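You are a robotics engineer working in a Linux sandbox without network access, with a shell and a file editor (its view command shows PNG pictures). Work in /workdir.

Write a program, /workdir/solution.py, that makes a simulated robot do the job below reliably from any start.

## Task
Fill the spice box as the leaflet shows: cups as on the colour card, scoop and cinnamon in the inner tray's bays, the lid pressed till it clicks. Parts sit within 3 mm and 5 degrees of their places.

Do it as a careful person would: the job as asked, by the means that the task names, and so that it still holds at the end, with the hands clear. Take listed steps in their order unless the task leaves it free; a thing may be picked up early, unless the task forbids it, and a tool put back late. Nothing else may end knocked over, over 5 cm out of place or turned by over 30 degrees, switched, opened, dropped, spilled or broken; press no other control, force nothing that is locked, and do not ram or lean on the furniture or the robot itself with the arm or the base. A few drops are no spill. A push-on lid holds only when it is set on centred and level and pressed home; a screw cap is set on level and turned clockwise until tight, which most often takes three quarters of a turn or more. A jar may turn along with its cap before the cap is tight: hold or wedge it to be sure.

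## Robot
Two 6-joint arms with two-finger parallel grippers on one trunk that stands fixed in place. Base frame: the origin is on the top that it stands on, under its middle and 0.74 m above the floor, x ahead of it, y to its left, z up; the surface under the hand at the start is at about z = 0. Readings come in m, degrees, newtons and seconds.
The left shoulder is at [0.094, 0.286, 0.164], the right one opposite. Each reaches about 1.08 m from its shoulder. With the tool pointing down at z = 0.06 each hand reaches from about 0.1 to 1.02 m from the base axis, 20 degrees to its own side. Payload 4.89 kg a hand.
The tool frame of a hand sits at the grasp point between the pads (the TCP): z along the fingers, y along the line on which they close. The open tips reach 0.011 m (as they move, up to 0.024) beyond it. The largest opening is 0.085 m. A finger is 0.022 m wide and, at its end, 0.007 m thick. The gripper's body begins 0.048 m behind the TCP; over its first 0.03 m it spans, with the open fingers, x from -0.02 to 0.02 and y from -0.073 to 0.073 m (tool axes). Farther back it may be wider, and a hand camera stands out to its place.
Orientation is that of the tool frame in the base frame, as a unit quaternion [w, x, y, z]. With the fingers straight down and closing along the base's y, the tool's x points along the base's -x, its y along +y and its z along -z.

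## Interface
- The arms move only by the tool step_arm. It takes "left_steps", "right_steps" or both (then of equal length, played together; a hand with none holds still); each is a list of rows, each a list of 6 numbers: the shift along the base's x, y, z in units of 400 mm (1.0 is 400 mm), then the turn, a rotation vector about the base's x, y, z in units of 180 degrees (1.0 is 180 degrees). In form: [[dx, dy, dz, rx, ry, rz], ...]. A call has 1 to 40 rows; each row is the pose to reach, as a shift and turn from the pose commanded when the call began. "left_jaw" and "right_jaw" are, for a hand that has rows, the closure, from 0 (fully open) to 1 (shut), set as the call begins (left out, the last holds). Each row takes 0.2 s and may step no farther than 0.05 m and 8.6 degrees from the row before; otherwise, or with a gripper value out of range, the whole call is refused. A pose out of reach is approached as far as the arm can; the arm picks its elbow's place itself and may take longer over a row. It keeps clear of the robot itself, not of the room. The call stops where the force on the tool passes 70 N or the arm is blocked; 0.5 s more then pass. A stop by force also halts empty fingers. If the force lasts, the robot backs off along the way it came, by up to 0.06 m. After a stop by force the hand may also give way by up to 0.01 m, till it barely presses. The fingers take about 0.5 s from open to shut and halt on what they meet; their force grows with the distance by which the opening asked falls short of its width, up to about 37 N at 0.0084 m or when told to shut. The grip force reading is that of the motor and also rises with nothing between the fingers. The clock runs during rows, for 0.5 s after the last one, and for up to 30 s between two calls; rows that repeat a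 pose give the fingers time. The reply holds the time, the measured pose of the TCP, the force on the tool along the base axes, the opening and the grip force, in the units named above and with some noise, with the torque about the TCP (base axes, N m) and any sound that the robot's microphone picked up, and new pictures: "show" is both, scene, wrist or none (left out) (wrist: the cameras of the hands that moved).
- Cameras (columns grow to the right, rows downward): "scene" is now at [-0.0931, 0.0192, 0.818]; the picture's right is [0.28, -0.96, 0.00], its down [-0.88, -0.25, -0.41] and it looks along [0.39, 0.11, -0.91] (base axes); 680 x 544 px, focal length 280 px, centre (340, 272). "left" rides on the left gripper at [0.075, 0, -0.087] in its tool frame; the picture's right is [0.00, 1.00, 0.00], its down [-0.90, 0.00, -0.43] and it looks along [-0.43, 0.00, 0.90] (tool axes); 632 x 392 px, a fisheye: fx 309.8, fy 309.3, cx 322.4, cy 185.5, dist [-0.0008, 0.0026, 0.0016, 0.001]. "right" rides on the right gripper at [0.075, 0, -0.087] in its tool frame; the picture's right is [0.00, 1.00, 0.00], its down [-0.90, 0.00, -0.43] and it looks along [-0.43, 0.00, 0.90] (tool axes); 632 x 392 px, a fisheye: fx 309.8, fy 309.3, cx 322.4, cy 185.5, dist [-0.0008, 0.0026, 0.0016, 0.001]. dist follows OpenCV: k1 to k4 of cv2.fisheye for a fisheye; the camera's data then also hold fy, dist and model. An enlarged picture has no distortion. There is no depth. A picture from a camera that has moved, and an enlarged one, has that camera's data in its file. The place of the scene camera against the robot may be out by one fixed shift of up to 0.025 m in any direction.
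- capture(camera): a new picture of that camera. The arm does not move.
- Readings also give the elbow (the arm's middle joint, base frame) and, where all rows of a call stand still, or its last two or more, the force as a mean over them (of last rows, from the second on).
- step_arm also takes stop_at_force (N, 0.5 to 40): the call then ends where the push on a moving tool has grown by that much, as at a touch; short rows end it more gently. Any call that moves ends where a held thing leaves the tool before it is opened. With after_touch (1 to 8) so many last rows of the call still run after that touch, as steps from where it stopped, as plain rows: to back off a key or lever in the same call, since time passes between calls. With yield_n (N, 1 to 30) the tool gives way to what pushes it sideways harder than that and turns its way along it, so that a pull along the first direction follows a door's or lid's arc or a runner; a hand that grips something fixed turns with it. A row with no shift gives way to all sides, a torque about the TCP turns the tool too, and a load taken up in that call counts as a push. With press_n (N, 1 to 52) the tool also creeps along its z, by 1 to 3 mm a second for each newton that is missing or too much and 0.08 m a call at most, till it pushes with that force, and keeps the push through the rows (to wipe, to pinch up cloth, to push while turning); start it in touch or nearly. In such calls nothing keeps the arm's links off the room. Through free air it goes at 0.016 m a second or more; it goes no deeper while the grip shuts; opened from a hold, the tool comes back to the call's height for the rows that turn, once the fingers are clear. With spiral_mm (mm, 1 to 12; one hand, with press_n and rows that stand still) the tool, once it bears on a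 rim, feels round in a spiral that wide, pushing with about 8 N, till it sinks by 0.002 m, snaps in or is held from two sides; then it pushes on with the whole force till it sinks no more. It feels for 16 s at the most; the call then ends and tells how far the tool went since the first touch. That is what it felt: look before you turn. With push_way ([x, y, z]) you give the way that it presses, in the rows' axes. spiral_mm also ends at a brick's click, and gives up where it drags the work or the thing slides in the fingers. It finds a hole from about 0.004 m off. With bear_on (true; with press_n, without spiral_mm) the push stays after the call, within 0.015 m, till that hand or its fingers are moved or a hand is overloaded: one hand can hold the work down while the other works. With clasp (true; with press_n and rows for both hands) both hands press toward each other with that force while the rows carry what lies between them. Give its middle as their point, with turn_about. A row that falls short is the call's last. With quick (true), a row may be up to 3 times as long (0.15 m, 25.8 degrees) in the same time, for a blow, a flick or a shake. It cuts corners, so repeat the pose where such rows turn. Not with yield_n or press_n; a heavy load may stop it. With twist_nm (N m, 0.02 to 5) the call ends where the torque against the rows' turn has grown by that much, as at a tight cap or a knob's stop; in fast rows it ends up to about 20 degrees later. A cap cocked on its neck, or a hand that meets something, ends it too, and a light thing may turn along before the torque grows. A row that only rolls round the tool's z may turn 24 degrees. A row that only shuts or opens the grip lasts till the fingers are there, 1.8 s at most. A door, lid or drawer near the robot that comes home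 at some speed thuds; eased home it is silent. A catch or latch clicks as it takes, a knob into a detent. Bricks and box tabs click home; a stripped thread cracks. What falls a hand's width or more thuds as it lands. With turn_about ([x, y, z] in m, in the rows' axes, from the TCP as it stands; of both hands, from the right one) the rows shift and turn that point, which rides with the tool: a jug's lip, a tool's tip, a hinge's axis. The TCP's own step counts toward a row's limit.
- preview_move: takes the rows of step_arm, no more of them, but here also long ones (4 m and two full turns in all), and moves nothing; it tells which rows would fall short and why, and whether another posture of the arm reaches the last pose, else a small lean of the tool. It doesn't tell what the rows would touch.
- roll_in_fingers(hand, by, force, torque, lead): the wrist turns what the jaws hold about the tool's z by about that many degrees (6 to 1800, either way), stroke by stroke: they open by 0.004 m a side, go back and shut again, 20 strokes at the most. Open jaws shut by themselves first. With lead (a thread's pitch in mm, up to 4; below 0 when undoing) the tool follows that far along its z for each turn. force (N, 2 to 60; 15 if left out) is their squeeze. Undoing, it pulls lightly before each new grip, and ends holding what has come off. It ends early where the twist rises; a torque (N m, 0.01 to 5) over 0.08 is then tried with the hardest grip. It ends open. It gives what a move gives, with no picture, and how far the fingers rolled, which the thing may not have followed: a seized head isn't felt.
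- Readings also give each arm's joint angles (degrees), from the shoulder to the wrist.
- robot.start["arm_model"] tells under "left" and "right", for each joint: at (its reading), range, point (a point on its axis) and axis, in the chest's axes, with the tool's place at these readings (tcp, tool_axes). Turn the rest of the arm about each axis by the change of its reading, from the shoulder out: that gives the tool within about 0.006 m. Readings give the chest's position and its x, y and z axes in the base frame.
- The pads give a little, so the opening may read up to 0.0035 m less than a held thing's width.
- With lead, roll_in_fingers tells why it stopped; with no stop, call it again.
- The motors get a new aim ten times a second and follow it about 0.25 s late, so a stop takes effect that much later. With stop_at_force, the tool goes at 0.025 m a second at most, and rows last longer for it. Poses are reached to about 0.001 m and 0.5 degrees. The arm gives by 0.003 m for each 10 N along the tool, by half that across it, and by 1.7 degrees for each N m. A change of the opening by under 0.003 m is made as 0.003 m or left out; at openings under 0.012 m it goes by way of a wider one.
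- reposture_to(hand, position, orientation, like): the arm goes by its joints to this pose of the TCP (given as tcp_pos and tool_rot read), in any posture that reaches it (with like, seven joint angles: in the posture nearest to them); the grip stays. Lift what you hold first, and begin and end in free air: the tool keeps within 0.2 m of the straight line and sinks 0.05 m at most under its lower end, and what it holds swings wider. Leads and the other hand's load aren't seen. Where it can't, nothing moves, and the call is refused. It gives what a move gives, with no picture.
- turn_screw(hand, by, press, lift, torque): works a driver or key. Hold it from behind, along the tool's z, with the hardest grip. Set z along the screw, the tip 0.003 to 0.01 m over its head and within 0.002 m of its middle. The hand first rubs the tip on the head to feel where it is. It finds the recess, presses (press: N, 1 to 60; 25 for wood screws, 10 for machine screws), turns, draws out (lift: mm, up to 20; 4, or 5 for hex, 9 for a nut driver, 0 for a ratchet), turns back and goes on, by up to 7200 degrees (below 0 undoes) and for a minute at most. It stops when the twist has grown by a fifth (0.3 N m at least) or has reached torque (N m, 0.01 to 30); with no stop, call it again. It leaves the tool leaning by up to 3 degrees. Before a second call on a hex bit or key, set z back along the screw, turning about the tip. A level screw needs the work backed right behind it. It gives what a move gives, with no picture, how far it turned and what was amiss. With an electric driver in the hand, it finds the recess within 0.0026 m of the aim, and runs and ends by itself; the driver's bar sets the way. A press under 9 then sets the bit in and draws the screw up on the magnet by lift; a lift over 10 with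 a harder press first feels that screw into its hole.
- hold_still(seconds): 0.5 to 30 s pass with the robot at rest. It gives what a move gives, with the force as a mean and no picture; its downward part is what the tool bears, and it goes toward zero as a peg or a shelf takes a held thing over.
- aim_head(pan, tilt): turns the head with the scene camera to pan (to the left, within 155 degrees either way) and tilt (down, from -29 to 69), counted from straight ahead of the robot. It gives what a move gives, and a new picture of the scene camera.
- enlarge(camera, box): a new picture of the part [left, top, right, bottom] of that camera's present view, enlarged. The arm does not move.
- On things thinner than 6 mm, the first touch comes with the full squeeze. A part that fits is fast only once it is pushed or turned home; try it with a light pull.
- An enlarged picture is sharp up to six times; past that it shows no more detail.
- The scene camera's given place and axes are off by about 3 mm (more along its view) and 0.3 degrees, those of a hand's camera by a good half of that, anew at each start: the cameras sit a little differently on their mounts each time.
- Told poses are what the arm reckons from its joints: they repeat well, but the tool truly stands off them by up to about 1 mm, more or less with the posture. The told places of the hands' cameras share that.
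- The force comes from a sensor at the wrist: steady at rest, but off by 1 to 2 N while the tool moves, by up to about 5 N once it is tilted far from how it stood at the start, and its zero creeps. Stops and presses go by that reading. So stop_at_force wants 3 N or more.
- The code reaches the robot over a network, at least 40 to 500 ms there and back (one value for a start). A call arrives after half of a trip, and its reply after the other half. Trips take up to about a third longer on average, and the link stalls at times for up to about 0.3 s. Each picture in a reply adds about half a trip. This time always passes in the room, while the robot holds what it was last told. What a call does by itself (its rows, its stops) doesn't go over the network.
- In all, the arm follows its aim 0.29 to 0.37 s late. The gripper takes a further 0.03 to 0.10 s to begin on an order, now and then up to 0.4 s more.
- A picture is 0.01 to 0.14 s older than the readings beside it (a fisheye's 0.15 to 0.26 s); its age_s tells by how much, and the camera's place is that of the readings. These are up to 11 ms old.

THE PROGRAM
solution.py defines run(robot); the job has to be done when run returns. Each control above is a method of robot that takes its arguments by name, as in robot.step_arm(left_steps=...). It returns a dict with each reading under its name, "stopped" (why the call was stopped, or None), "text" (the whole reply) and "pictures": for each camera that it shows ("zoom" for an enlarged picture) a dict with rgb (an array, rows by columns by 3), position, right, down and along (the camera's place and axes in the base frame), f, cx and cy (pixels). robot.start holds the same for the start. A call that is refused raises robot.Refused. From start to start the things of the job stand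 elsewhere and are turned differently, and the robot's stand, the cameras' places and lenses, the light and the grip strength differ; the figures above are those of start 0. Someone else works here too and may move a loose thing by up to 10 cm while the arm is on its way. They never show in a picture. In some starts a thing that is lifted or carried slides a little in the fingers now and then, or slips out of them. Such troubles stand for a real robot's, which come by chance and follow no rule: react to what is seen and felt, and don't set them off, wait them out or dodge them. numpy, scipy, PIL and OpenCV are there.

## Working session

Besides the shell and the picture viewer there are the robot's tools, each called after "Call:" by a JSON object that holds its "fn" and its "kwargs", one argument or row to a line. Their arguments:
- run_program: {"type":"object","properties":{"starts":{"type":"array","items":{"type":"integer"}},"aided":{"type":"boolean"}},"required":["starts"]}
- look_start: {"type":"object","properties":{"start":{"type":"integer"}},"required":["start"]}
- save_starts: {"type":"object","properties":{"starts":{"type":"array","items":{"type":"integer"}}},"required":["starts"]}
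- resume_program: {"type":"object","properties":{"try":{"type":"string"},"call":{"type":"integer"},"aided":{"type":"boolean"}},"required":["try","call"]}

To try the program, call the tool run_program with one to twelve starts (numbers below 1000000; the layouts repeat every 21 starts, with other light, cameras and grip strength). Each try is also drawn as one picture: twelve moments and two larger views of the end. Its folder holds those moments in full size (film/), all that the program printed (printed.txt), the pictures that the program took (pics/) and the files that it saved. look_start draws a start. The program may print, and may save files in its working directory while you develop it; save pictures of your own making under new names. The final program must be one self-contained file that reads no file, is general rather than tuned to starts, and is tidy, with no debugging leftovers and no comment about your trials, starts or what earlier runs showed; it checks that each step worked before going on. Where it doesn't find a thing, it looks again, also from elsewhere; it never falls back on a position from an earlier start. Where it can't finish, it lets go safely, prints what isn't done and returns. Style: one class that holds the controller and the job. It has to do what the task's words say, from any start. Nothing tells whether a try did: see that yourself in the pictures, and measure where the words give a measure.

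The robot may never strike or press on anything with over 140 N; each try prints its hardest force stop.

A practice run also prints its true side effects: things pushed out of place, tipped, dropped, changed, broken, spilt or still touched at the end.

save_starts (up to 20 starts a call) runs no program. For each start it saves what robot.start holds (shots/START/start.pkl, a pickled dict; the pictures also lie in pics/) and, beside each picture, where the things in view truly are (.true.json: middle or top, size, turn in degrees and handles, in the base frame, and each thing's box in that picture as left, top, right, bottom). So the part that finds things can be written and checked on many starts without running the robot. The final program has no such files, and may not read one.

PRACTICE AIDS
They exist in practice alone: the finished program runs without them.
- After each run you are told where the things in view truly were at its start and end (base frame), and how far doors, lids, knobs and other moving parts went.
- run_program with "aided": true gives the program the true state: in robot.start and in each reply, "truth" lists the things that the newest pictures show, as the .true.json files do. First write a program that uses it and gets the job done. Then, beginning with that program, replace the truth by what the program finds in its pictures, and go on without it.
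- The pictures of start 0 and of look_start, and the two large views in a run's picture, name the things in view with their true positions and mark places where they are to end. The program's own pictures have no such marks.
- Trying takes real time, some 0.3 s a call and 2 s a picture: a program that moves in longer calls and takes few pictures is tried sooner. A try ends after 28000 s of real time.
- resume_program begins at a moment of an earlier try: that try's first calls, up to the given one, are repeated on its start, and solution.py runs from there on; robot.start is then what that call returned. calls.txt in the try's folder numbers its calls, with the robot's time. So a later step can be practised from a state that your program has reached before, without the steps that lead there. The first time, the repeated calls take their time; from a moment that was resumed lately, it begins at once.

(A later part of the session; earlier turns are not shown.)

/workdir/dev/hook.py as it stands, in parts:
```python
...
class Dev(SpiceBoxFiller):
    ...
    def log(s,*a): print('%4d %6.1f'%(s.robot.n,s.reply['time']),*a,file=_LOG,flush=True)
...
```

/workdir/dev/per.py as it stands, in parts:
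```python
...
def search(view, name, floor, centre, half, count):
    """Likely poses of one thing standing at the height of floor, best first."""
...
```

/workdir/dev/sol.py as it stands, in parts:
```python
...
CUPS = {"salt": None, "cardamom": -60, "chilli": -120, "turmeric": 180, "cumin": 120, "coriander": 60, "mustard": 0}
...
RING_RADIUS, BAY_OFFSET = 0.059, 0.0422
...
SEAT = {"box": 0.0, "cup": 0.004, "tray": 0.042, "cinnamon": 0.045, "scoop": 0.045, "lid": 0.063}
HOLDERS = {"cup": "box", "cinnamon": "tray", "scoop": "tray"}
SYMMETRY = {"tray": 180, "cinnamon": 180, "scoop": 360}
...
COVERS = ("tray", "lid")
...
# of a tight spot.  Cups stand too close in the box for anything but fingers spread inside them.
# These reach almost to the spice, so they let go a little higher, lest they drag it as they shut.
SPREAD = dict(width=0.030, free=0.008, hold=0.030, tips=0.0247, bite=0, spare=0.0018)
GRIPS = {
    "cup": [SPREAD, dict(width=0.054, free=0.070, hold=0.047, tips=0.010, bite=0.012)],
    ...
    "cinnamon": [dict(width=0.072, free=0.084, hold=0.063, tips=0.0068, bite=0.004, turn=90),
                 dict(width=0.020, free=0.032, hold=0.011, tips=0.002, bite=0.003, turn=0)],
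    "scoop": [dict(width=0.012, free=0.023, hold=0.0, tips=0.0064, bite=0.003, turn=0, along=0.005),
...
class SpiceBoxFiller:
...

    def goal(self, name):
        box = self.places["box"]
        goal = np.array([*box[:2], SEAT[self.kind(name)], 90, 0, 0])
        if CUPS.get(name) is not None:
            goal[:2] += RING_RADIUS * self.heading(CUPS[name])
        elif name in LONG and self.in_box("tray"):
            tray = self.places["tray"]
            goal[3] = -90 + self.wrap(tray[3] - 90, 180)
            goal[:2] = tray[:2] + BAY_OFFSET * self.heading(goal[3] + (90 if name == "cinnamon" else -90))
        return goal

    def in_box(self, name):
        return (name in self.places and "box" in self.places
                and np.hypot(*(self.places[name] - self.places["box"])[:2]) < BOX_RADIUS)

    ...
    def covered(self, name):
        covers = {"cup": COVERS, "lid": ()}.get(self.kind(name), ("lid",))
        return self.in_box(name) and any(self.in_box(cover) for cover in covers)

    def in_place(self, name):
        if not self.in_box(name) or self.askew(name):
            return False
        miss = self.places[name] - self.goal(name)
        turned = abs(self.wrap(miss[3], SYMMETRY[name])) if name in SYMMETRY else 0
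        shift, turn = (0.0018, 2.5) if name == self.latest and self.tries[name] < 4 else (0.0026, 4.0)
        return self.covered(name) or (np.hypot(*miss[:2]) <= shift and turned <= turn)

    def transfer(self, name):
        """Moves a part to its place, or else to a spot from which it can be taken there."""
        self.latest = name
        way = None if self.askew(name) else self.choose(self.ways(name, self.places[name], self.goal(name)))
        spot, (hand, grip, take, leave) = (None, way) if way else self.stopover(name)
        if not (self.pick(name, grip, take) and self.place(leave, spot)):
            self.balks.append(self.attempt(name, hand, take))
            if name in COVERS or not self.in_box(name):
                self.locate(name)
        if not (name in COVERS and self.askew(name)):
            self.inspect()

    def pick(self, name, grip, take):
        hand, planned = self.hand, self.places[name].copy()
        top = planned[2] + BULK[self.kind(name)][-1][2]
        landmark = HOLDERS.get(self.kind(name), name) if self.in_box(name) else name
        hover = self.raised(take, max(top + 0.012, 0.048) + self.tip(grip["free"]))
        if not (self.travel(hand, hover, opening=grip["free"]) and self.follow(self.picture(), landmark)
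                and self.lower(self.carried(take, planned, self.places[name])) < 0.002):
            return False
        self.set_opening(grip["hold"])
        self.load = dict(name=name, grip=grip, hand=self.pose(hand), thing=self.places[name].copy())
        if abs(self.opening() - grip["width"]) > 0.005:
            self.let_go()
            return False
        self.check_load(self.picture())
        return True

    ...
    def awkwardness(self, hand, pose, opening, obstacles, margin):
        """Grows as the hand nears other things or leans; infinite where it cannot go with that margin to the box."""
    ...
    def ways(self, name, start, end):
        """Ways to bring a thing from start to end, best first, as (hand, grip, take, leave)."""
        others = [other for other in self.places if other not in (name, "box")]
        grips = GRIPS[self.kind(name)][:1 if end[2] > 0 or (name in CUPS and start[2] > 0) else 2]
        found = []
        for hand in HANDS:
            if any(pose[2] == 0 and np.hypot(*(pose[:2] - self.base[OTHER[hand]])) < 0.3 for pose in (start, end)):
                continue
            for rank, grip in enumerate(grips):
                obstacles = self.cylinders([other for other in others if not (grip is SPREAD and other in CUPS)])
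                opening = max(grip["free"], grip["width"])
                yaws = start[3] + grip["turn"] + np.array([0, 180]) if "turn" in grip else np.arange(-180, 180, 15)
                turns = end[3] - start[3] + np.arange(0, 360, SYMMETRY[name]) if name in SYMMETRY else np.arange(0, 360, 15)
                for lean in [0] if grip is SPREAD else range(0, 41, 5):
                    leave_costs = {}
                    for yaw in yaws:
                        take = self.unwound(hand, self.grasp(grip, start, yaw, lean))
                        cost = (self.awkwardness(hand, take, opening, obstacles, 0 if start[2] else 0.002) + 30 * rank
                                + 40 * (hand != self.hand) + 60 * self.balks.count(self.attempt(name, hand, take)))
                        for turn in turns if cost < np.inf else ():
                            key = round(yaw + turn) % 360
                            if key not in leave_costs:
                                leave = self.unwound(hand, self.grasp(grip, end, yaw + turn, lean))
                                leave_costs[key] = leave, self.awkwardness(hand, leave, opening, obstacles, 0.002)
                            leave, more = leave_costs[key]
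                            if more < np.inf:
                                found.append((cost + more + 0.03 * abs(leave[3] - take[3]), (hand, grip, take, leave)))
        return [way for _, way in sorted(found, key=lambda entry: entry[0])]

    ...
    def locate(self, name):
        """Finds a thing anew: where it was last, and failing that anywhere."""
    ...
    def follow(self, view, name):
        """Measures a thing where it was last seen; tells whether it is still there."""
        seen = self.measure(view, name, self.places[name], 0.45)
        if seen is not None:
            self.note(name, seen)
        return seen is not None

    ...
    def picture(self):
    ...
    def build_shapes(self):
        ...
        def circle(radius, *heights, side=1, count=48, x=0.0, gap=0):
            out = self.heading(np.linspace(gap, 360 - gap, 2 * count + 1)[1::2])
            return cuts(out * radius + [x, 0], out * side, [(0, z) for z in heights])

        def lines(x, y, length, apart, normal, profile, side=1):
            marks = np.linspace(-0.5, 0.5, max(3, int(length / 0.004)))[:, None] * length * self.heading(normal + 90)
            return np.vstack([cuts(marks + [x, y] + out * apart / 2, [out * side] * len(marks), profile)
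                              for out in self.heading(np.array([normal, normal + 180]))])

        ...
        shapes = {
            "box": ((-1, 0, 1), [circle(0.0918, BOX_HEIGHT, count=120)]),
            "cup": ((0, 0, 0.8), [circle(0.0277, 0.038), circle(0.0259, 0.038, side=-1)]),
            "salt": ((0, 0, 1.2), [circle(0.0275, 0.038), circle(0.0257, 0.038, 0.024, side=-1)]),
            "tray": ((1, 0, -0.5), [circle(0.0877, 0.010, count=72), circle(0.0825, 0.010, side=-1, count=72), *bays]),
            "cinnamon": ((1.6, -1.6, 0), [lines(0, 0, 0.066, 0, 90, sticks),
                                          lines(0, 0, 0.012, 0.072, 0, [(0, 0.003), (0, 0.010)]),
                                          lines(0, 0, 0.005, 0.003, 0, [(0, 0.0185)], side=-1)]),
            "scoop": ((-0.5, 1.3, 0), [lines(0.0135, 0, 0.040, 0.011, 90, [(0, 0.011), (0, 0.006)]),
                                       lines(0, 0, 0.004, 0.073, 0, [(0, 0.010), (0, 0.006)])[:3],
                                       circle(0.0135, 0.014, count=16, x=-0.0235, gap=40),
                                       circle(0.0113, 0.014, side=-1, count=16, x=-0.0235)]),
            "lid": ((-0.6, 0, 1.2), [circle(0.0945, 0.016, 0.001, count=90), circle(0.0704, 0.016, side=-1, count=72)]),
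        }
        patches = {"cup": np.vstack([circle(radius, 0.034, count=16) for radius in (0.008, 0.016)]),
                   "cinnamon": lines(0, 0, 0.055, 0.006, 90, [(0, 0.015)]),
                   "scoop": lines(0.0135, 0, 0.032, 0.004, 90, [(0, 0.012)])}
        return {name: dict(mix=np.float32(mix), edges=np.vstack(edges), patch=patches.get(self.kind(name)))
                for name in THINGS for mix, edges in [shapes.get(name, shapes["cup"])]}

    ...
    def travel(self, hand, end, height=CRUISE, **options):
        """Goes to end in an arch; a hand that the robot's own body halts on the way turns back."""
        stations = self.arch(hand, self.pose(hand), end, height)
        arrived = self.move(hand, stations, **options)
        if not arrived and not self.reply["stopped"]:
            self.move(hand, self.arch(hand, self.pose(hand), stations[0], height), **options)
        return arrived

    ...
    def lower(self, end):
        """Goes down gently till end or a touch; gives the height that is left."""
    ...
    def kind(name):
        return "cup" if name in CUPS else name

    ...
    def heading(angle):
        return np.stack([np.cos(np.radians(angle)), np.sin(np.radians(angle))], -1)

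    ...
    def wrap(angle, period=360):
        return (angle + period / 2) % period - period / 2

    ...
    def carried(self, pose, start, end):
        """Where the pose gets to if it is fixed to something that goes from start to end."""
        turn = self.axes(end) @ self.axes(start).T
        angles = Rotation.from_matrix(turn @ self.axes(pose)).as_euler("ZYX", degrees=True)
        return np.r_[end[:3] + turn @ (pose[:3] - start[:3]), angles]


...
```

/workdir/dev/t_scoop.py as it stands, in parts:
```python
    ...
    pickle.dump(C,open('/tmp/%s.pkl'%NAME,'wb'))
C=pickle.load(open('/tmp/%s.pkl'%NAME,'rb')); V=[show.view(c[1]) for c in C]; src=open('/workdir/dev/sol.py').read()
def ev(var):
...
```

```bash
cd /workdir; ls runs | tail -30; grep -n "" runs/026_start49/log.txt | tail -120 | cut -c1-220
```

```text
024_start25
024_start42
024_start44
024_start45
024_start47
024_start49
024_start50
024_start55
024_start56
024_start57
024_start58
024_start59
025_start0
025_start12
025_start2
025_start3
025_start4
025_start6
026_start25
026_start38
026_start39
026_start42
026_start44
026_start45
026_start47
026_start49
026_start55
026_start57
026_start58
026_start59
143: 361  460.4   PLACE FAILED
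144: 361  460.4 LOCATE tray
145: 377  471.8   fallen tray views #92 126 q 0.96 [0.3047 -0.0524 0.0099 84 -2] q 0.28 [0.2997 -0.0491 0.0336 80 8] found
146: 377  471.8   LOCATED tray [0.3047 -0.0524 0.0099 84 -2] roll -6 askew true ([0.304, -0.051, 0.023], -96.0, 6)
147: 379  471.8 PICK tray right w 0.021 [0.3020 -0.0533 0.0459 -0 -1]
148: 382  506.0   fit #93 pick tray [0.3043 -0.0521 0.0094 84 -2] q 0.87 d(-0.4 0.3 -0.5 -0.1 0.1 0.4) err(0.3 -1.1 12.4 -0.5deg TILT 6)
149: 387  512.2   fit #94 check_load tray [0.3040 -0.0532 0.0099 84 -2] q 0.91 d(-0.2 -1.2 0.0 0.1 0.0 -0.4) err(0.0 -1.2 12.9 -0.3deg TILT 6)
150: 387  512.2   picked True w 0.0209 dz -0.2
151: 387  512.2   to [0.3410 -0.1990 0.0362 45 5] spot
152: 391  517.3   fit #95 check_load tray [0.3392 -0.1996 0.1012 129 -0] q 0.91 d(-1.0 0.4 -0.7 0.1 0.0 -0.0) err(-0.8 -0.6 0.2 -0.3deg)
153: 396  526.7   STOP stopped in row 4 (right hand): the force on the tool changed by as much as  [0.3413, -0.1988, 0.0365] [-0.1, -0.1, 0.1] 0.0209
154: 396  528.1   let go [0.3413 -0.1988 0.0365 44 5] F [-0.1, -0.1, 0.1] w 0.0209
155: 398  531.8   rel seen [ -2.   -0.2 -35.9] held [ -1.1  -0.4 -36.8   0. ] down [ -0.4   0.1 -36.5   0. ] open [ -0.4   0.1 -36.5   0. ] track [ 0.1 -0.4  0.6]
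156: 403  535.8   inspect salt(-0.5 -0.7) card(0.0 -1.0) chil(-0.3 -1.5) turm(-0.8 -0.8) cumi(0.1 -0.4) cori(-1.1 -0.4) must(-0.9 0.6)
157: 405  535.8 PICK tray right w 0.021 [0.3400 -0.2000 0.0353 105 0]
158: 408  540.9   fit #98 pick tray [0.3410 -0.2008 -0.0001 129 -0] q 0.94 d(1.0 -0.8 -0.1 0.0 -0.0 0.0) err(-0.0 -1.8 -0.1 -0.4deg)
159: 413  547.4   fit #99 check_load tray [0.3399 -0.2008 0.0004 129 -0] q 0.91 d(-1.1 -0.0 0.4 -0.1 -0.0 0.0) err(-0.1 -0.8 0.4 -0.4deg)
160: 413  547.4   picked True w 0.0209 dz 0.1
161: 413  547.4   to [0.2217 0.1086 0.0773 66 0] 
162: 417  553.8   fit #100 check_load tray [0.2221 0.1082 0.0900 90 -0] q 0.82 d(0.4 -0.3 0.3 0.1 -0.0 0.0) err(-0.9 -1.8 0.0 0.3deg)
163: 420  559.1   let go [0.2217 0.1095 0.0775 66 0] F [0.3, 0.5, -0.1] w 0.0209
164: 422  562.5   rel seen [ -0.5   0.1 -35.4] held [  1.5   0.  -35.1   0. ] down [  0.6  -0.1 -35.5   0. ] open [  0.6  -0.1 -35.5   0. ] track [-0.2  0.4  0.1]
165: 427  565.0   fit #102 inspect tray [0.2210 0.1093 0.0416 90 0] q 0.94 d(-0.7 0.5 -0.4 -0.1 0.0 -0.0) err(-1.0 -0.7 -0.4 -0.1deg)
166: 427  565.0   inspect tray(-0.7 0.5 -0.1d)
167: 429  565.0 PICK cinnamon right w 0.072 [0.1775 -0.0670 0.0220 32 0]
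168: 432  569.2   fit #103 pick cinnamon [0.1743 -0.0652 0.0000 121 -0] q 0.75 d(-3.2 1.8 0.0 -0.4 -0.0 0.0) err(-0.7 -1.2 0.0 -0.6deg)
169: 438  577.7   fit #104 check_load cinnamon [0.1742 -0.0654 0.0001 121 -0] q 0.89 d(-0.1 -0.2 0.1 -0.1 -0.0 0.0) err(-0.8 -1.4 0.1 0.3deg)
170: 438  577.7   picked True w 0.072 dz 0.6
171: 438  577.7   to [0.2632 0.1092 0.0670 -0 0] 
172: 442  584.3 INJECT cinnamon [0.2411 0.0660 0.1126 8 -0] [0.229, 0.052, 0.069] 100.0 tilt 26 [0.045, 0.093] from box 0.058
173: 442  584.3 SET ASIDE
174: 442  584.3   let go [0.2408 0.0661 0.1123 7 -0] F [-0.7, 0.0, -0.4] w 0.0628
175: 444  587.2   PLACE FAILED
176: 449  591.0   fit #106 inspect box [0.2219 0.1087 -0.0004 -0 0] q 0.69 d(0.1 -0.1 -0.4 -0.0 0.0 -0.0) err(-0.1 -1.3 -0.4)
177: 449  591.0   fit #106 inspect cinnamon [0.2378 0.0622 0.0450 93 -0] q 0.17 d(-3.1 -3.2 -0.0 -4.5 -0.0 0.0) err(8.8 10.2 -0.0 -7.0deg TILT 26)
178: 449  591.0 LOCATE cinnamon
179: 465  602.5   fallen cinnamon views #110 54 q 0.75 [0.2290 0.0468 0.0625 100 26] q 0.24 [0.2812 0.1006 0.0837 87 -17] found
180: 465  602.5   LOCATED cinnamon [0.2290 0.0468 0.0625 100 26] roll -0 askew true ([0.229, 0.052, 0.069], 100.0, 26)
181: 470  611.2   inspect tray(-0.7 0.5 -0.0d) cinn(-34.3 -62.4 10.2d)
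182: 472  611.2 PICK cinnamon right w 0.02 [0.2282 0.0512 0.0922 -80 -1]
183: 475  617.9   fit #113 pick tray [0.2210 0.1099 0.0414 90 -0] q 0.81 d(-0.1 0.8 -0.6 -0.0 -0.0 -0.0) err(-1.0 -0.1 -0.6 -0.1deg)
184: 478  623.2   let go [0.2286 0.0533 0.0977 -80 -1] F [-0.8, 0.5, 13.8] w 0.0137
185: 480  627.6   SHORT [0.2289 0.0551 0.1400 -80 -1] [0.2283 0.0524 0.1294 -80 -1]
186: 481  629.0   picked False w 0.0317 dz 57.6
187: 486  635.0   fit #115 inspect box [0.2220 0.1083 -0.0003 -0 -0] q 0.70 d(0.1 -0.4 -0.3 0.0 -0.0 -0.0) err(-0.0 -0.7 -0.3)
188: 486  635.0   fit #115 inspect tray [0.2210 0.1113 0.0417 90 0] q 0.94 d(-0.1 1.8 -0.3 0.1 0.0 0.0) err(-1.0 -0.7 -0.3 0.0deg)
189: 486  635.0   fit #115 inspect cinnamon [0.2305 0.0416 0.0625 101 26] q 0.75 d(1.6 -7.3 0.1 1.0 -0.2 -0.0) err(-0.5 -5.4 17.5 0.1deg TILT 28)
190: 486  635.0   inspect tray(-1.0 3.1 0.0d) cinn(-32.7 -69.7 11.1d)
191: 488  635.0 PICK tray right w 0.021 [0.2210 0.1113 0.0773 105 0]
192: 491  638.9   fit #116 pick tray [0.2215 0.1110 0.0417 90 0] q 0.80 d(0.5 -0.4 -0.3 0.0 0.0 0.0) err(-0.5 -1.0 -0.3 0.0deg)
193: 498  648.8   fit #117 check_load tray [0.2211 0.1110 0.0419 90 0] q 0.73 d(-0.4 0.0 -0.1 0.0 0.0 0.0) err(-0.9 -1.0 -0.1 0.0deg)
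194: 498  648.8   picked True w 0.0209 dz 0.4
195: 498  648.8   to [0.2220 0.1083 0.0773 105 0] 
196: 499  648.8   JUMP cinnamon bundle [0.23, 0.047, 0.07] 101.0 -> [0.231, 0.047, 0.076] 101.0 tilt 16
197: 500  650.2   JUMP cinnamon bundle [0.231, 0.047, 0.076] 101.0 -> [0.232, 0.044, 0.107] 100.0 tilt 8
198: 502  652.7   fit #118 check_load tray [0.2225 0.1077 0.0898 90 -0] q 0.83 d(0.2 -0.0 0.1 0.1 -0.0 -0.0) err(-0.5 -1.3 0.8 0.1deg)
199: 503  652.7   JUMP cinnamon bundle [0.232, 0.044, 0.107] 100.0 -> [0.231, 0.044, 0.101] 100.0 tilt 8
200: 504  654.2   JUMP cinnamon bundle [0.231, 0.044, 0.101] 100.0 -> [0.231, 0.047, 0.075] 100.0 tilt 19
201: 505  656.4   JUMP cinnamon bundle [0.231, 0.047, 0.075] 100.0 -> [0.231, 0.05, 0.07] 100.0 tilt 27
202: 505  658.1   let go [0.2229 0.1082 0.0777 105 0] F [-0.2, 0.6, -0.2] w 0.0209
203: 507  661.6   rel seen [ -0.3   0.6 -35.7] held [  0.8  -0.2 -36.4   0. ] down [  0.7  -0.3 -35.7   0. ] open [  0.7  -0.3 -35.7   0. ] track [ 0.4 -0.5  0. ]
204: 512  664.6   fit #120 inspect box [0.2221 0.1082 -0.0004 -0 0] q 0.68 d(0.1 -0.0 -0.4 0.0 0.0 -0.0) err(0.1 -0.8 -0.4)
205: 512  664.6   fit #120 inspect cinnamon [0.2306 0.0448 0.0625 100 26] q 0.75 d(-0.4 3.6 0.0 -1.3 -0.0 -0.0) err(-0.4 -5.2 17.5 -0.2deg TILT 27)
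206: 512  664.6   inspect tray(-0.0 -0.1 -0.4d) cinn(-33.7 -63.1 10.3d)
207: 514  664.6 PICK cinnamon right w 0.02 [0.2296 0.0507 0.0913 -80 -6]
208: 517  671.2   fit #121 pick tray [0.2217 0.1091 0.0413 90 0] q 0.75 d(-0.4 0.9 -0.7 -0.0 0.0 -0.0) err(-1.3 0.1 -0.7 -0.5deg)
209: 520  676.3   let go [0.2288 0.0530 0.0967 -80 -6] F [-3.3, 3.3, 11.6] w 0.014
210: 522  680.7   SHORT [0.2284 0.0584 0.1400 -81 -6] [0.2281 0.0555 0.1336 -81 -6]
211: 523  682.1   picked False w 0.0324 dz 62.2
212: 528  688.1   fit #123 inspect box [0.2223 0.1077 -0.0003 -0 0] q 0.69 d(0.2 -0.6 -0.3 0.0 0.0 -0.0) err(0.3 -1.3 -0.3)
213: 528  688.1   fit #123 inspect tray [0.2228 0.1104 0.0417 90 0] q 0.94 d(0.9 1.9 -0.3 0.1 0.0 0.0) err(-0.2 -1.6 -0.3 -0.3deg)
214: 528  688.1   fit #123 inspect cinnamon [0.2308 0.0432 0.0625 97 26] q 0.67 d(-0.5 -3.8 0.1 -2.5 0.2 0.0) err(-0.2 -5.8 17.5 0.3deg TILT 27)
215: 528  688.1   inspect tray(0.5 2.7 -0.3d) cinn(-34.2 -66.9 7.7d)
216: 530  688.1 PICK tray right w 0.021 [0.2228 0.1104 0.0773 105 0]
217: 533  692.2   fit #124 pick tray [0.2230 0.1102 0.0417 90 0] q 0.81 d(0.2 -0.2 -0.3 -0.0 0.0 0.0) err(0.0 -1.8 -0.3 -0.3deg)
218: 538  698.8   fit #125 check_load tray [0.2226 0.1102 0.0421 90 0] q 0.75 d(-0.4 0.1 0.1 0.1 0.0 0.0) err(-0.4 -0.8 0.1 -0.3deg)
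219: 538  698.8   picked True w 0.0209 dz 0.1
220: 538  698.8   to [0.2223 0.1077 0.0773 105 0] 
221: 539  698.8   JUMP cinnamon bundle [0.231, 0.049, 0.07] 97.0 -> [0.231, 0.049, 0.076] 97.0 tilt 15
222: 540  700.2   JUMP cinnamon bundle [0.231, 0.049, 0.076] 97.0 -> [0.23, 0.046, 0.107] 97.0 tilt 7
223: 542  702.7   fit #126 check_load tray [0.2222 0.1079 0.0906 90 -0] q 0.83 d(0.3 -0.1 0.3 0.1 -0.0 0.0) err(-0.8 -1.1 0.6 -0.2deg)
224: 543  702.7   JUMP cinnamon bundle [0.23, 0.046, 0.107] 97.0 -> [0.231, 0.045, 0.101] 98.0 tilt 7
225: 544  704.2   JUMP cinnamon bundle [0.231, 0.045, 0.101] 98.0 -> [0.23, 0.049, 0.074] 99.0 tilt 19
226: 545  706.5   JUMP cinnamon bundle [0.23, 0.049, 0.074] 99.0 -> [0.23, 0.052, 0.069] 99.0 tilt 25
227: 545  708.1   let go [0.2220 0.1083 0.0775 105 -0] F [0.3, 0.3, -0.4] w 0.0209
228: 547  711.5   rel seen [ -0.3   0.5 -35.4] held [  0.5  -0.5 -35.7   0. ] down [  0.7  -0.2 -35.5   0. ] open [  0.7  -0.2 -35.4   0. ] track [-0.7  0.2  0.1]
229: 553  716.1   fit #128 inspect box [0.2224 0.1079 -0.0004 -0 0] q 0.68 d(0.1 0.2 -0.4 0.0 0.0 -0.0) err(0.4 -1.1 -0.4)
230: 553  716.1   fit #128 inspect tray [0.2214 0.1081 0.0415 90 0] q 0.92 d(-1.0 0.3 -0.5 -0.2 0.0 0.0) err(-0.6 -0.9 -0.5 -0.2deg)
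231: 553  716.1   fit #128 inspect cinnamon [0.2300 0.0465 0.0590 99 26] q 0.83 d(-0.1 3.0 -3.4 1.6 -0.6 0.0) err(0.0 -5.5 14.0 -0.1deg TILT 25)
232: 553  716.1   inspect tray(-1.0 0.3 -0.2d) cinn(-33.5 -61.5 9.2d)
233: 555  716.1 PICK cinnamon right w 0.02 [0.2289 0.0539 0.0903 -81 -11]
234: 558  722.7   fit #129 pick tray [0.2208 0.1090 0.0415 90 0] q 0.80 d(-0.6 0.8 -0.5 -0.1 0.0 -0.0) err(-1.2 -0.0 -0.5 -0.3deg)
235: 563  729.0   fit #130 check_load cinnamon [0.2291 0.0455 0.0591 98 25] q 0.69 d(-0.4 -1.9 -3.4 -1.2 -0.8 -0.0) err(0.1 -6.5 14.1 -0.2deg TILT 25)
236: 563  729.0   picked True w 0.0167 dz 2.2
237: 563  729.0   to [0.2845 -0.0432 0.0283 -36 15] spot
238: 564  729.0   STOP stopped in row 3 (right hand): the held thing left the tool; the commanded  [0.2289, 0.0552, 0.102] [-0.9, 0.1, -0.1] 0.0092
239: 564  730.0 SET ASIDE
240: 564  730.0   let go [0.2289 0.0552 0.1020 -81 -11] F [-0.9, 0.1, -0.1] w 0.0092
241: 566  733.0   PLACE FAILED
242: 572  740.0   fit #132 inspect box [0.2219 0.1076 -0.0004 -0 -0] q 0.68 d(-0.4 -0.3 -0.4 0.0 -0.0 -0.0) err(-0.1 -1.4 -0.4)
243: 572  740.0   fit #132 inspect tray [0.2207 0.1107 0.0416 90 0] q 0.94 d(0.4 1.9 -0.4 0.7 0.0 0.0) err(-1.3 -1.3 -0.4 0.3deg)
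244: 572  740.0   fit #132 inspect cinnamon [0.2299 0.0475 0.0451 98 -0] q 0.68 d(0.3 1.5 0.1 0.7 -0.0 -0.0) err(-0.1 -0.5 0.1 1.5deg TILT 27)
245: 572  740.0   inspect tray(-1.2 3.1 0.3d) cinn(-33.0 -63.4 8.1d)
246: 574  740.0 PICK tray right w 0.021 [0.2207 0.1107 0.0773 105 0]
247: 577  743.8   fit #133 pick tray [0.2213 0.1103 0.0420 90 0] q 0.81 d(0.6 -0.3 -0.0 0.0 0.0 -0.0) err(-0.7 -1.7 -0.0 0.3deg)
248: 582  750.4   fit #134 check_load tray [0.2210 0.1105 0.0420 90 0] q 0.74 d(-0.4 0.1 0.0 0.1 0.0 0.0) err(-0.0 -1.5 0.0 0.4deg)
249: 582  750.4   picked True w 0.0209 dz 0.2
250: 582  750.4   to [0.2219 0.1076 0.0773 105 0] 
251: 583  750.4   JUMP cinnamon bundle [0.23, 0.048, 0.07] 97.0 -> [0.23, 0.049, 0.076] 97.0 tilt 15
252: 584  751.8   JUMP cinnamon bundle [0.23, 0.049, 0.076] 97.0 -> [0.23, 0.045, 0.107] 96.0 tilt 7
253: 586  754.3   fit #135 check_load tray [0.2211 0.1076 0.0898 90 -0] q 0.84 d(-0.5 -0.0 0.2 0.1 -0.0 -0.0) err(-0.9 -1.4 0.8 -0.0deg)
254: 587  754.3   JUMP cinnamon bundle [0.23, 0.046, 0.107] 96.0 -> [0.232, 0.046, 0.1] 96.0 tilt 7
255: 588  755.7   JUMP cinnamon bundle [0.232, 0.046, 0.1] 96.0 -> [0.231, 0.048, 0.074] 96.0 tilt 19
256: 589  758.0   JUMP cinnamon bundle [0.231, 0.048, 0.074] 96.0 -> [0.231, 0.051, 0.07] 96.0 tilt 25
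257: 589  759.6   let go [0.2232 0.1073 0.0780 105 1] F [0.0, 0.4, -0.5] w 0.0209
258: 591  762.9   rel seen [  0.4   1.1 -35.5] held [  1.5  -0.1 -36.1   0. ] down [  0.7   0.  -36.    0. ] open [  0.7   0.  -36.    0. ] track [ 0.3 -0.2  0.5]
259: 597  767.6   fit #137 inspect box [0.2221 0.1074 -0.0002 -0 0] q 0.67 d(0.2 -0.2 -0.2 0.0 0.0 -0.0) err(0.1 -1.6 -0.2)
260: 597  767.6   fit #137 inspect tray [0.2226 0.1071 0.0416 90 0] q 0.94 d(0.4 -0.3 -0.4 -0.1 0.0 0.0) err(-0.4 -0.9 -0.4 -0.1deg)
261: 597  767.6   fit #137 inspect cinnamon [0.2307 0.0506 0.0451 98 -0] q 0.67 d(-0.4 3.9 0.1 -0.8 -0.0 -0.0) err(-0.3 -0.4 0.1 1.7deg TILT 26)
262: 597  767.6   inspect tray(0.4 -0.3 -0.1d) cinn(-34.1 -56.4 7.8d)
```

```bash
cd /workdir; grep -n -A70 "INJECT cinnamon" runs/026_start55/log.txt | cut -c1-200 | head -60; echo; tail -22 runs/026_start49/log.txt | cut -c1-200; echo; grep -c "left the tool" runs/02[246]_*/log.txt | tr '\n' ' '
```

```text
123: 312  498.9 INJECT cinnamon [0.3318 0.0453 0.1121 2 -0] [0.326, 0.026, 0.059] -96.0 tilt 4 [0.048, 0.071] from box 0.055
124- 312  498.9 SET ASIDE
125- 312  498.9   let go [0.3316 0.0451 0.1128 2 0] F [0.1, -0.4, 1.9] w 0.0629
126- 314  502.5   PLACE FAILED
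127- 320  508.9   fit #80 inspect cinnamon [0.3287 0.0555 0.0451 86 0] q 0.08 d(-2.1 10.6 0.1 -5.8 0.0 -0.0) err(2.7 29.5 -2.9 2.3deg TILT 4)
128- 320  508.9 LOCATE cinnamon
129- 336  526.2   fallen cinnamon views #84 54 q 0.83 [0.3253 0.0256 0.0516 85 3] q 0.31 [0.3230 0.0623 0.0402 90 5] found
130- 336  526.2   LOCATED cinnamon [0.3253 0.0256 0.0516 85 3] roll 0 askew true ([0.326, 0.026, 0.059], -96.0, 4)
131- 341  536.5   inspect tray(-0.4 1.0 0.2d) cinn(-7.6 -44.8 -5.5d)
132- 343  536.5 PICK cinnamon right w 0.02 [0.3255 0.0270 0.0778 85 3]
133- 346  542.0   fit #87 pick tray [0.2906 0.0701 0.0421 90 -0] q 0.71 d(-0.1 -0.1 0.1 -0.0 -0.0 0.0) err(-1.4 0.1 0.1 0.2deg)
134- 351  550.2   fit #88 check_load cinnamon [0.3256 0.0251 0.0515 84 3] q 0.62 d(0.3 -0.4 -0.1 -0.4 0.0 0.0) err(-0.4 -0.9 3.5 -0.8deg TILT 4)
135- 351  550.2   picked True w 0.0188 dz 1.2
136- 351  550.2   to [0.3200 -0.1000 0.0263 130 0] spot
137- 352  550.2   STOP stopped in row 3 (right hand): the held thing left the tool; the commanded  [0.3262, 0.027, 0.0903] [0.1, 0.6, 1.5] 0.0076
138- 352  552.1 SET ASIDE
139- 352  552.1   let go [0.3262 0.0270 0.0903 85 3] F [0.1, 0.6, 1.5] w 0.0076
140- 354  555.9   PLACE FAILED
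141- 359  559.7   fit #90 inspect tray [0.2912 0.0697 0.0412 90 0] q 0.94 d(0.5 -0.5 -0.8 0.1 0.0 0.0) err(-0.8 -0.3 -0.8 0.2deg)
142- 359  559.7   fit #90 inspect cinnamon [0.3267 0.0258 0.0452 85 -0] q 0.75 d(1.0 1.7 0.2 0.7 -0.0 -0.0) err(-0.3 -0.2 -2.8 0.3deg TILT 4)
143- 359  559.7   inspect tray(-0.1 0.3 0.2d) cinn(-6.7 -44.1 -4.9d)

 566  733.0   PLACE FAILED
 572  740.0   fit #132 inspect box [0.2219 0.1076 -0.0004 -0 -0] q 0.68 d(-0.4 -0.3 -0.4 0.0 -0.0 -0.0) err(-0.1 -1.4 -0.4)
 572  740.0   fit #132 inspect tray [0.2207 0.1107 0.0416 90 0] q 0.94 d(0.4 1.9 -0.4 0.7 0.0 0.0) err(-1.3 -1.3 -0.4 0.3deg)
 572  740.0   fit #132 inspect cinnamon [0.2299 0.0475 0.0451 98 -0] q 0.68 d(0.3 1.5 0.1 0.7 -0.0 -0.0) err(-0.1 -0.5 0.1 1.5deg TILT 27)
 572  740.0   inspect tray(-1.2 3.1 0.3d) cinn(-33.0 -63.4 8.1d)
 574  740.0 PICK tray right w 0.021 [0.2207 0.1107 0.0773 105 0]
 577  743.8   fit #133 pick tray [0.2213 0.1103 0.0420 90 0] q 0.81 d(0.6 -0.3 -0.0 0.0 0.0 -0.0) err(-0.7 -1.7 -0.0 0.3deg)
 582  750.4   fit #134 check_load tray [0.2210 0.1105 0.0420 90 0] q 0.74 d(-0.4 0.1 0.0 0.1 0.0 0.0) err(-0.0 -1.5 0.0 0.4deg)
 582  750.4   picked True w 0.0209 dz 0.2
 582  750.4   to [0.2219 0.1076 0.0773 105 0] 
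 583  750.4   JUMP cinnamon bundle [0.23, 0.048, 0.07] 97.0 -> [0.23, 0.049, 0.076] 97.0 tilt 15
 584  751.8   JUMP cinnamon bundle [0.23, 0.049, 0.076] 97.0 -> [0.23, 0.045, 0.107] 96.0 tilt 7
 586  754.3   fit #135 check_load tray [0.2211 0.1076 0.0898 90 -0] q 0.84 d(-0.5 -0.0 0.2 0.1 -0.0 -0.0) err(-0.9 -1.4 0.8 -0.0deg)
 587  754.3   JUMP cinnamon bundle [0.23, 0.046, 0.107] 96.0 -> [0.232, 0.046, 0.1] 96.0 tilt 7
 588  755.7   JUMP cinnamon bundle [0.232, 0.046, 0.1] 96.0 -> [0.231, 0.048, 0.074] 96.0 tilt 19
 589  758.0   JUMP cinnamon bundle [0.231, 0.048, 0.074] 96.0 -> [0.231, 0.051, 0.07] 96.0 tilt 25
 589  759.6   let go [0.2232 0.1073 0.0780 105 1] F [0.0, 0.4, -0.5] w 0.0209
 591  762.9   rel seen [  0.4   1.1 -35.5] held [  1.5  -0.1 -36.1   0. ] down [  0.7   0.  -36.    0. ] open [  0.7   0.  -36.    0. ] track [ 0.3 -0.2  0.5]
 597  767.6   fit #137 inspect box [0.2221 0.1074 -0.0002 -0 0] q 0.67 d(0.2 -0.2 -0.2 0.0 0.0 -0.0) err(0.1 -1.6 -0.2)
 597  767.6   fit #137 inspect tray [0.2226 0.1071 0.0416 90 0] q 0.94 d(0.4 -0.3 -0.4 -0.1 0.0 0.0) err(-0.4 -0.9 -0.4 -0.1deg)
 597  767.6   fit #137 inspect cinnamon [0.2307 0.0506 0.0451 98 -0] q 0.67 d(-0.4 3.9 0.1 -0.8 -0.0 -0.0) err(-0.3 -0.4 0.1 1.7deg TILT 26)
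 597  767.6   inspect tray(0.4 -0.3 -0.1d) cinn(-34.1 -56.4 7.8d)

runs/022_start1/log.txt:1 runs/022_start10/log.txt:0 runs/022_start11/log.txt:0 runs/022_start23/log.txt:0 runs/022_start24/log.txt:0 runs/022_start25/log.txt:0 runs/022_start27/log.txt:1 runs/022_start33/log.txt:0 runs/022_start38/log.txt:0 runs/022_start39/log.txt:0 runs/022_start40/log.txt:0 runs/022_start9/log.txt:1 runs/024_start25/log.txt:0 runs/024_start42/log.txt:1 runs/024_start44/log.txt:2 runs/024_start45/log.txt:0 runs/024_start47/log.txt:0 runs/024_start49/log.txt:0 runs/024_start50/log.txt:0 runs/024_start55/log.txt:0 runs/024_start56/log.txt:0 runs/024_start57/log.txt:0 runs/024_start58/log.txt:1 runs/024_start59/log.txt:0 runs/026_start25/log.txt:1 runs/026_start38/log.txt:0 runs/026_start39/log.txt:0 runs/026_start42/log.txt:0 runs/026_start44/log.txt:2 runs/026_start45/log.txt:0 runs/026_start47/log.txt:0 runs/026_start49/log.txt:1 runs/026_start55/log.txt:1 runs/026_start57/log.txt:0 runs/026_start58/log.txt:0 runs/026_start59/log.txt:0 
```

```bash
cd /workdir; for r in runs/02[0246]_*; do awk -v r=$r '/PICK/{n=$4} /INJECT/{inj=1} /left the tool/{print r, n, $0} ' $r/log.txt | sed 's/STOP stopped in row//; s/the held thing left the tool; the commanded//' | cut -c1-150; done; cat dev/drill.py; cat /tmp/v1.py
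```

```text
runs/020_start1 tray  401  537.6    4 (left hand):  p [0.2147, -0.0857, 0.1236] [-0.3, -1.0, 0.1] 0.0108
runs/022_start1 tray  395  532.4    7 (left hand):  p [0.194, 0.0036, 0.1259] [-0.7, -0.7, 0.9] 0.0111
runs/022_start27 cinnamon  322  454.7    7 (right hand):   [0.4401, -0.2886, 0.1124] [0.0, -0.9, -0.8] 0.0633
runs/022_start9 cinnamon  369  535.2    10 (right hand):  [0.3441, -0.222, 0.1121] [-0.1, -0.6, 0.5] 0.064
runs/024_start42 scoop  499  615.1    7 (right hand):   [0.4027, -0.142, 0.1197] [-0.3, 0.1, 0.0] 0.0
runs/024_start44 tray  337  495.7    6 (left hand):  p [0.1815, -0.0641, 0.126] [-0.3, -0.3, -0.4] 0.0112
runs/024_start44 lid  459  678.9    7 (right hand):   [0.3603, 0.0218, 0.1352] [0.6, 0.5, 0.1] 0.0177
runs/024_start58 tray  339  539.2    6 (right hand):   [0.2539, -0.1365, 0.1262] [0.9, 0.9, -0.4] 0.0109
runs/026_start25 cinnamon  354  537.1    7 (right hand):   [0.4494, -0.1308, 0.1128] [0.1, -0.3, -0.4] 0.0628
runs/026_start44 lid  444  680.6    4 (right hand):   [0.3326, -0.0295, 0.1346] [1.0, 0.3, 0.0] 0.0184
runs/026_start44 lid  480  737.3    12 (right hand):  [0.2059, 0.1297, 0.1356] [0.9, -0.3, 2.4] 0.0184
runs/026_start49 cinnamon  564  729.0    3 (right hand):   [0.2289, 0.0552, 0.102] [-0.9, 0.1, -0.1] 0.0092
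runs/026_start55 cinnamon  352  550.2    3 (right hand):   [0.3262, 0.027, 0.0903] [0.1, 0.6, 1.5] 0.0076

# ---- dev: drop drill without cups: things are let fall on purpose near or on other things, then found and put on the table
_Dev=Dev
class Dev(_Dev):
    def run(s):
        rng=np.random.default_rng(int(abs(s.robot.start['left_tcp_pos'][0]*1e4+s.robot.start['right_tcp_pos'][1]*1e7))); res=[]
        s.survey()
        for n in ('lid','cinnamon','tray','scoop','lid','cinnamon','tray','scoop'):
            try:
                way=s.choose(s.ways(n,s.places[n],s.goal(n))) or s.stopover(n)[1]; hand,grip,take,leave=way
                if not s.pick(n,grip,take): s.locate(n); continue
                on=rng.choice(['lid','tray']) if n in LONG else 'box' if rng.random()<.7 else 'tray' if n=='lid' else 'lid'
                d=rng.uniform(.02,.11) if n in LONG else rng.uniform(.06,.17) if on=='box' else rng.uniform(.11,.17)
                a=s.bearing((s.places[n]-s.places[on])[:2])+rng.uniform(-20,20)
                at=np.r_[s.places[on][:2]+d*s.heading(a),0,s.places[n][3:]]; s.carry(s.carried(s.load['hand'],s.load['thing'],at))
                s.set_opening(grip['free']); s.set_opening(grip['hold']); s.reply=s.robot.hold_still(seconds=1); s.load['thing']=s.load['thing']+[*(rng.normal(0,.03,2)),0,0,0,0]; s.set_aside(); s.locate(n)
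                t=s.true[_N[n]]; r='%s/%s T%d z%d'%(n[:4],on,t['tilt'],t['centre'][2]*1e3); s.log('INJECT',r); k=0
                while (s.askew(n) or s.in_box(n)) and k<3:
                    k+=1; spot,(hand,grip,take,leave)=s.stopover(n)
                    if not (s.pick(n,grip,take) and s.place(leave,spot)): s.balks.append(s.attempt(n,hand,take)); s.locate(n)
                s.look(s.hand,s.places[n][:3],.3); t=s.tpose(n); res.append(r+' k%d %s'%(k,'ok' if t[4]%118<3 and abs(t[2])<.007 and np.hypot(*(t-s.places[n])[:2])<.007 else 'BAD'+s.err(n,s.places[n])))
                s.locate('box')
                if on!='box': s.locate(on)
            except RuntimeError as e:
                t=s.true[_N[n]]; res.append('%s T%d z%d FAIL %s'%(n[:4],t['tilt'],t['centre'][2]*1e3,e)); break
        print('; '.join(res)); s.withdraw()
    def score(s): return ''
KEYS=('inspectZB','findZ','pick','check_loadB','check_load')
M='"scoop": ((-0.5, 1.3, 0)'; H='lines(0.0135, 0, 0.040, 0.011, 90, [(0, 0.011), (0, 0.006)])'
VARS=[[],[(M,'"scoop": ((0.3, 1.3, -1.0)')],[(H,'lines(0.0135, 0, 0.040, 0.010, 90, [(0, 0.013)])')],[(H,'lines(0.0135, 0, 0.040, 0.0095, 90, [(0, 0.0135)])'),('count=16, x=-0.0235','count=32, x=-0.0235')]]
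```

```bash
cd /workdir; cat > dev/t_err.py <<'E'
# estimated miss right after each placing
import sys,glob,re,numpy as np
A={}
for g in sys.argv[1:]:
    for p in sorted(glob.glob('/workdir/runs/'+g)):
        n=None; ok=False
        for l in open(p+'/log.txt'):
            if ' PICK ' in l: n=l.split()[3]; ok=True
            if 'spot' in l or 'FAILED' in l or 'picked False' in l: ok=False
            if ' inspect ' in l and 'fit' not in l and n and ok:
                m=re.search(n[:4]+r'\(([-\d.]+) ([-\d.]+)(?: ([-\d.]+)d)?\)',l)
                if m: A.setdefault(n if n in('tray','lid','scoop','cinnamon') else 'cup',[]).append([float(x or 0) for x in m.groups()])
                n=None
for k,a in A.items():
    a=np.array(a); r=np.hypot(a[:,0],a[:,1]); print(k,len(a),'mean',a.mean(0).round(2),'r pct',np.percentile(r,[50,75,90,95,100]).round(1),'deg',np.percentile(abs(a[:,2]),[50,75,90,95,100]).round(1))
E
python dev/t_err.py '024_*' '026_*'
cat > /tmp/v1.py <<'E'
KEYS=('inspectZB','findZ','pick','check_loadB','check_load')
M='"scoop": ((-0.5, 1.3, 0)'; H='lines(0.0135, 0, 0.040, 0.011, 90, [(0, 0.011), (0, 0.006)])'
VARS=[[(M,'"scoop": ((0.3, 1.3, -1.0)')],[(M,'"scoop": ((0, 1.3, -0.7)')],[(M,'"scoop": ((0.3, 1.3, -1.0)'),(H,'lines(0.0135, 0, 0.040, 0.011, 90, [(0, 0.0125), (0, 0.006)])')],[(M,'"scoop": ((0.0, 1.6, -1.0)'),(H,'lines(0.0135, 0, 0.040, 0.011, 90, [(0, 0.012), (0, 0.007)])')]]
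E
python dev/t_scoop.py scoop /tmp/v1.py
```

```text
cup 177 mean [ 0.15 -0.09  0.  ] r pct [0.9 1.2 1.6 1.8 3.3] deg [0. 0. 0. 0. 0.]
tray 27 mean [ 0.1   0.03 -0.09] r pct [0.6 0.9 1.2 1.5 1.7] deg [0.2 0.2 0.4 0.4 0.5]
cinnamon 21 mean [-0.3  -0.11  0.02] r pct [0.8 1.2 1.6 2.6 4.5] deg [0.3 0.4 0.5 0.6 0.9]
scoop 14 mean [-0.35  0.14 -0.72] r pct [1.  1.4 1.7 2.  2.4] deg [1.2 1.3 1.4 1.5 1.7]
lid 9 mean [ 0.51 -0.08  0.  ] r pct [0.8 1.  1.2 1.4 1.6] deg [0. 0. 0. 0. 0.]
['"scoop": ((0.3, 1.3, -1.0)']
   check_load   n30 mean [ 0.18  0.24 -0.16  0.59] std [1.3  0.88 1.54] qmin 0.30
   check_loadB  n18 mean [0.4  0.1  0.09 0.52] std [2.56 0.66 1.71] qmin 0.38
   findZ        n36 mean [ 0.54 -0.04  0.11  0.92] std [1.6  1.15 0.56] qmin 0.73
   inspectZB    n24 mean [ 0.05 -0.73 -0.08  0.99] std [0.36 0.37 0.31] qmin 0.93
   pick         n30 mean [-0.31  0.13  0.08  0.83] std [0.85 0.84 0.47] qmin 0.58
['"scoop": ((0, 1.3, -0.7)']
   check_load   n30 mean [ 0.3   0.16 -0.44  0.6 ] std [1.31 1.12 1.66] qmin 0.38
   check_loadB  n18 mean [-0.16 -0.24 -0.21  0.56] std [1.5  0.6  0.62] qmin 0.35
   findZ        n36 mean [ 0.5  -0.05  0.11  0.95] std [1.52 1.15 0.57] qmin 0.69
   inspectZB    n24 mean [ 0.02 -0.92 -0.7   0.94] std [0.36 0.38 0.31] qmin 0.88
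   pick         n30 mean [-0.28  0.14  0.04  0.87] std [0.76 0.83 0.43] qmin 0.68
['"scoop": ((0.3, 1.3, -1.0)', 'lines(0.0135, 0, 0.040, 0.011, 90, [(0, 0.0125), (0, 0.006)])']
   check_load   n30 mean [ 0.27  0.08 -0.07  0.58] std [1.27 0.66 0.71] qmin 0.38
   check_loadB  n18 mean [-0.27  0.03  0.16  0.53] std [1.32 0.7  1.79] qmin 0.38
   findZ        n36 mean [ 0.55 -0.    0.21  0.93] std [1.62 1.14 0.81] qmin 0.79
   inspectZB    n24 mean [ 0.05 -0.62  0.1   0.98] std [0.36 0.37 0.32] qmin 0.90
   pick         n30 mean [-0.31  0.13  0.06  0.84] std [0.84 0.82 0.44] qmin 0.58
['"scoop": ((0.0, 1.6, -1.0)', 'lines(0.0135, 0, 0.040, 0.011, 90, [(0, 0.012), (0, 0.007)])']
   check_load   n30 mean [ 0.19  0.15 -0.21  0.6 ] std [1.29 0.82 1.29] qmin 0.38
   check_loadB  n18 mean [ 1.05 -0.19 -0.19  0.55] std [4.21 0.53 0.59] qmin 0.35
   findZ        n36 mean [ 0.52 -0.02  0.16  0.92] std [1.56 1.17 0.77] qmin 0.71
   inspectZB    n24 mean [ 0.04 -0.69 -0.13  0.98] std [0.37 0.37 0.32] qmin 0.95
   pick         n30 mean [-0.29  0.13  0.06  0.85] std [0.82 0.82 0.42] qmin 0.68
```

```bash
cd /workdir; cp dev/sol.py dev/sol_v4.py; python - <<'E'
s=open('dev/sol.py').read()
def rep(a,b):
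    global s
    assert s.count(a)==1,(s.count(a),a); s=s.replace(a,b)
rep('''"scoop": ((-0.5, 1.3, 0), [lines(0.0135, 0, 0.040, 0.011, 90, [(0, 0.011), (0, 0.006)]),
                                       lines(0, 0, 0.004, 0.073, 0, [(0, 0.010), (0, 0.006)])[:3],
                                       circle(0.0135, 0.014, count=16, x=-0.0235, gap=40),
                                       circle(0.0113, 0.014, side=-1, count=16, x=-0.0235)]),''',
'''"scoop": ((0.3, 1.3, -1), [lines(0.0135, 0, 0.040, 0.011, 90, [(0, 0.0125), (0, 0.006)]),
                                       lines(0, 0, 0.004, 0.073, 0, [(0, 0.010), (0, 0.006)])[:3],
                                       circle(0.0135, 0.014, count=16, x=-0.0235, gap=40),
                                       circle(0.0113, 0.014, side=-1, count=16, x=-0.0235)]),''')
rep('''HOLDERS = {"cup"''','''TOLERANCE = {"cup": 0.0018, "tray": 0.0014, "cinnamon": 0.0015, "scoop": 0.0015, "lid": 0.0018}
HOLDERS = {"cup"''')
rep('''    def goal(self, name):
        box = self.places["box"]''','''    def goal(self, name):
        """A part's place; a bay's lies halfway between where the box and where the tray would have it."""
        box = self.places["box"]''')
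rep('''            goal[3] = -90 + self.wrap(tray[3] - 90, 180)
            goal[:2] = tray[:2] + BAY_OFFSET * self.heading(goal[3] + (90 if name == "cinnamon" else -90))''',
'''            goal[3] = -90 + self.wrap(tray[3] - 90, 180) / 2
            goal[:2] = (box[:2] + tray[:2]) / 2 + BAY_OFFSET * self.heading(goal[3] + (90 if name == "cinnamon" else -90))''')
rep('''    def in_place(self, name):
''','''    def in_place(self, name):
        """Whether the part sits in its place; one that has just been put there is judged more strictly."""
''')
rep('''        shift, turn = (0.0018, 2.5) if name == self.latest and self.tries[name] < 4 else (0.0026, 4.0)
        return self.covered(name) or (np.hypot(*miss[:2]) <= shift and turned <= turn)''',
'''        slack = 1 if name == self.latest and self.tries[name] < 4 else 1.45
        return self.covered(name) or (np.hypot(*miss[:2]) <= slack * TOLERANCE[self.kind(name)] and turned <= slack * 2.3)''')
rep('''            if name in COVERS or not self.in_box(name):
                self.locate(name)''','''            if not (name in CUPS and self.in_box(name)):
                self.locate(name)''')
rep('''        if not (self.travel(hand, hover, opening=grip["free"]) and self.follow(self.picture(), landmark)
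                and self.lower(self.carried(take, planned, self.places[name])) < 0.002):
            return False
''','''        if not (self.travel(hand, hover, opening=grip["free"]) and self.follow(self.picture(), landmark)):
            return False
        deeper = grip.get("deeper", 0)
        if self.lower(self.carried(take, planned, self.places[name]) - [0, 0, deeper, 0, 0, 0]) > deeper + 0.002:
            return False
''')
rep('''tips=0.002, bite=0.003, turn=0)],''','''tips=0.002, bite=0.003, turn=0, deeper=0.004)],''')
rep('''# These reach almost to the spice, so they let go a little higher, lest they drag it as they shut.
''','''# These reach almost to the spice, so they let go a little higher, lest they drag it as they shut.
# The cinnamon narrows toward its top, so fingers at its sides feel deeper, for what it lies on.
''')
rep('''                opening = max(grip["free"], grip["width"])
''','''                standing = obstacles[obstacles[:, 3] > start[2] + 0.006]
                opening = max(grip["free"], grip["width"])
''')
rep('''cost = (self.awkwardness(hand, take, opening, obstacles, 0 if''','''cost = (self.awkwardness(hand, take, opening, standing, 0 if''')
open('dev/sol.py','w').write(s)
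E
python dev/t_find.py '024_*' 2>&1 | grep -E "scoop|cinn"
```

```text
cinnamon 47 found 46 missed [('start59', 5)] false 0 []
scoop 38 found 32 missed [('start56', 0), ('start59', 8), ('start44', 9), ('start49', 0), ('start45', 0), ('start55', 89)] false 0 []
```

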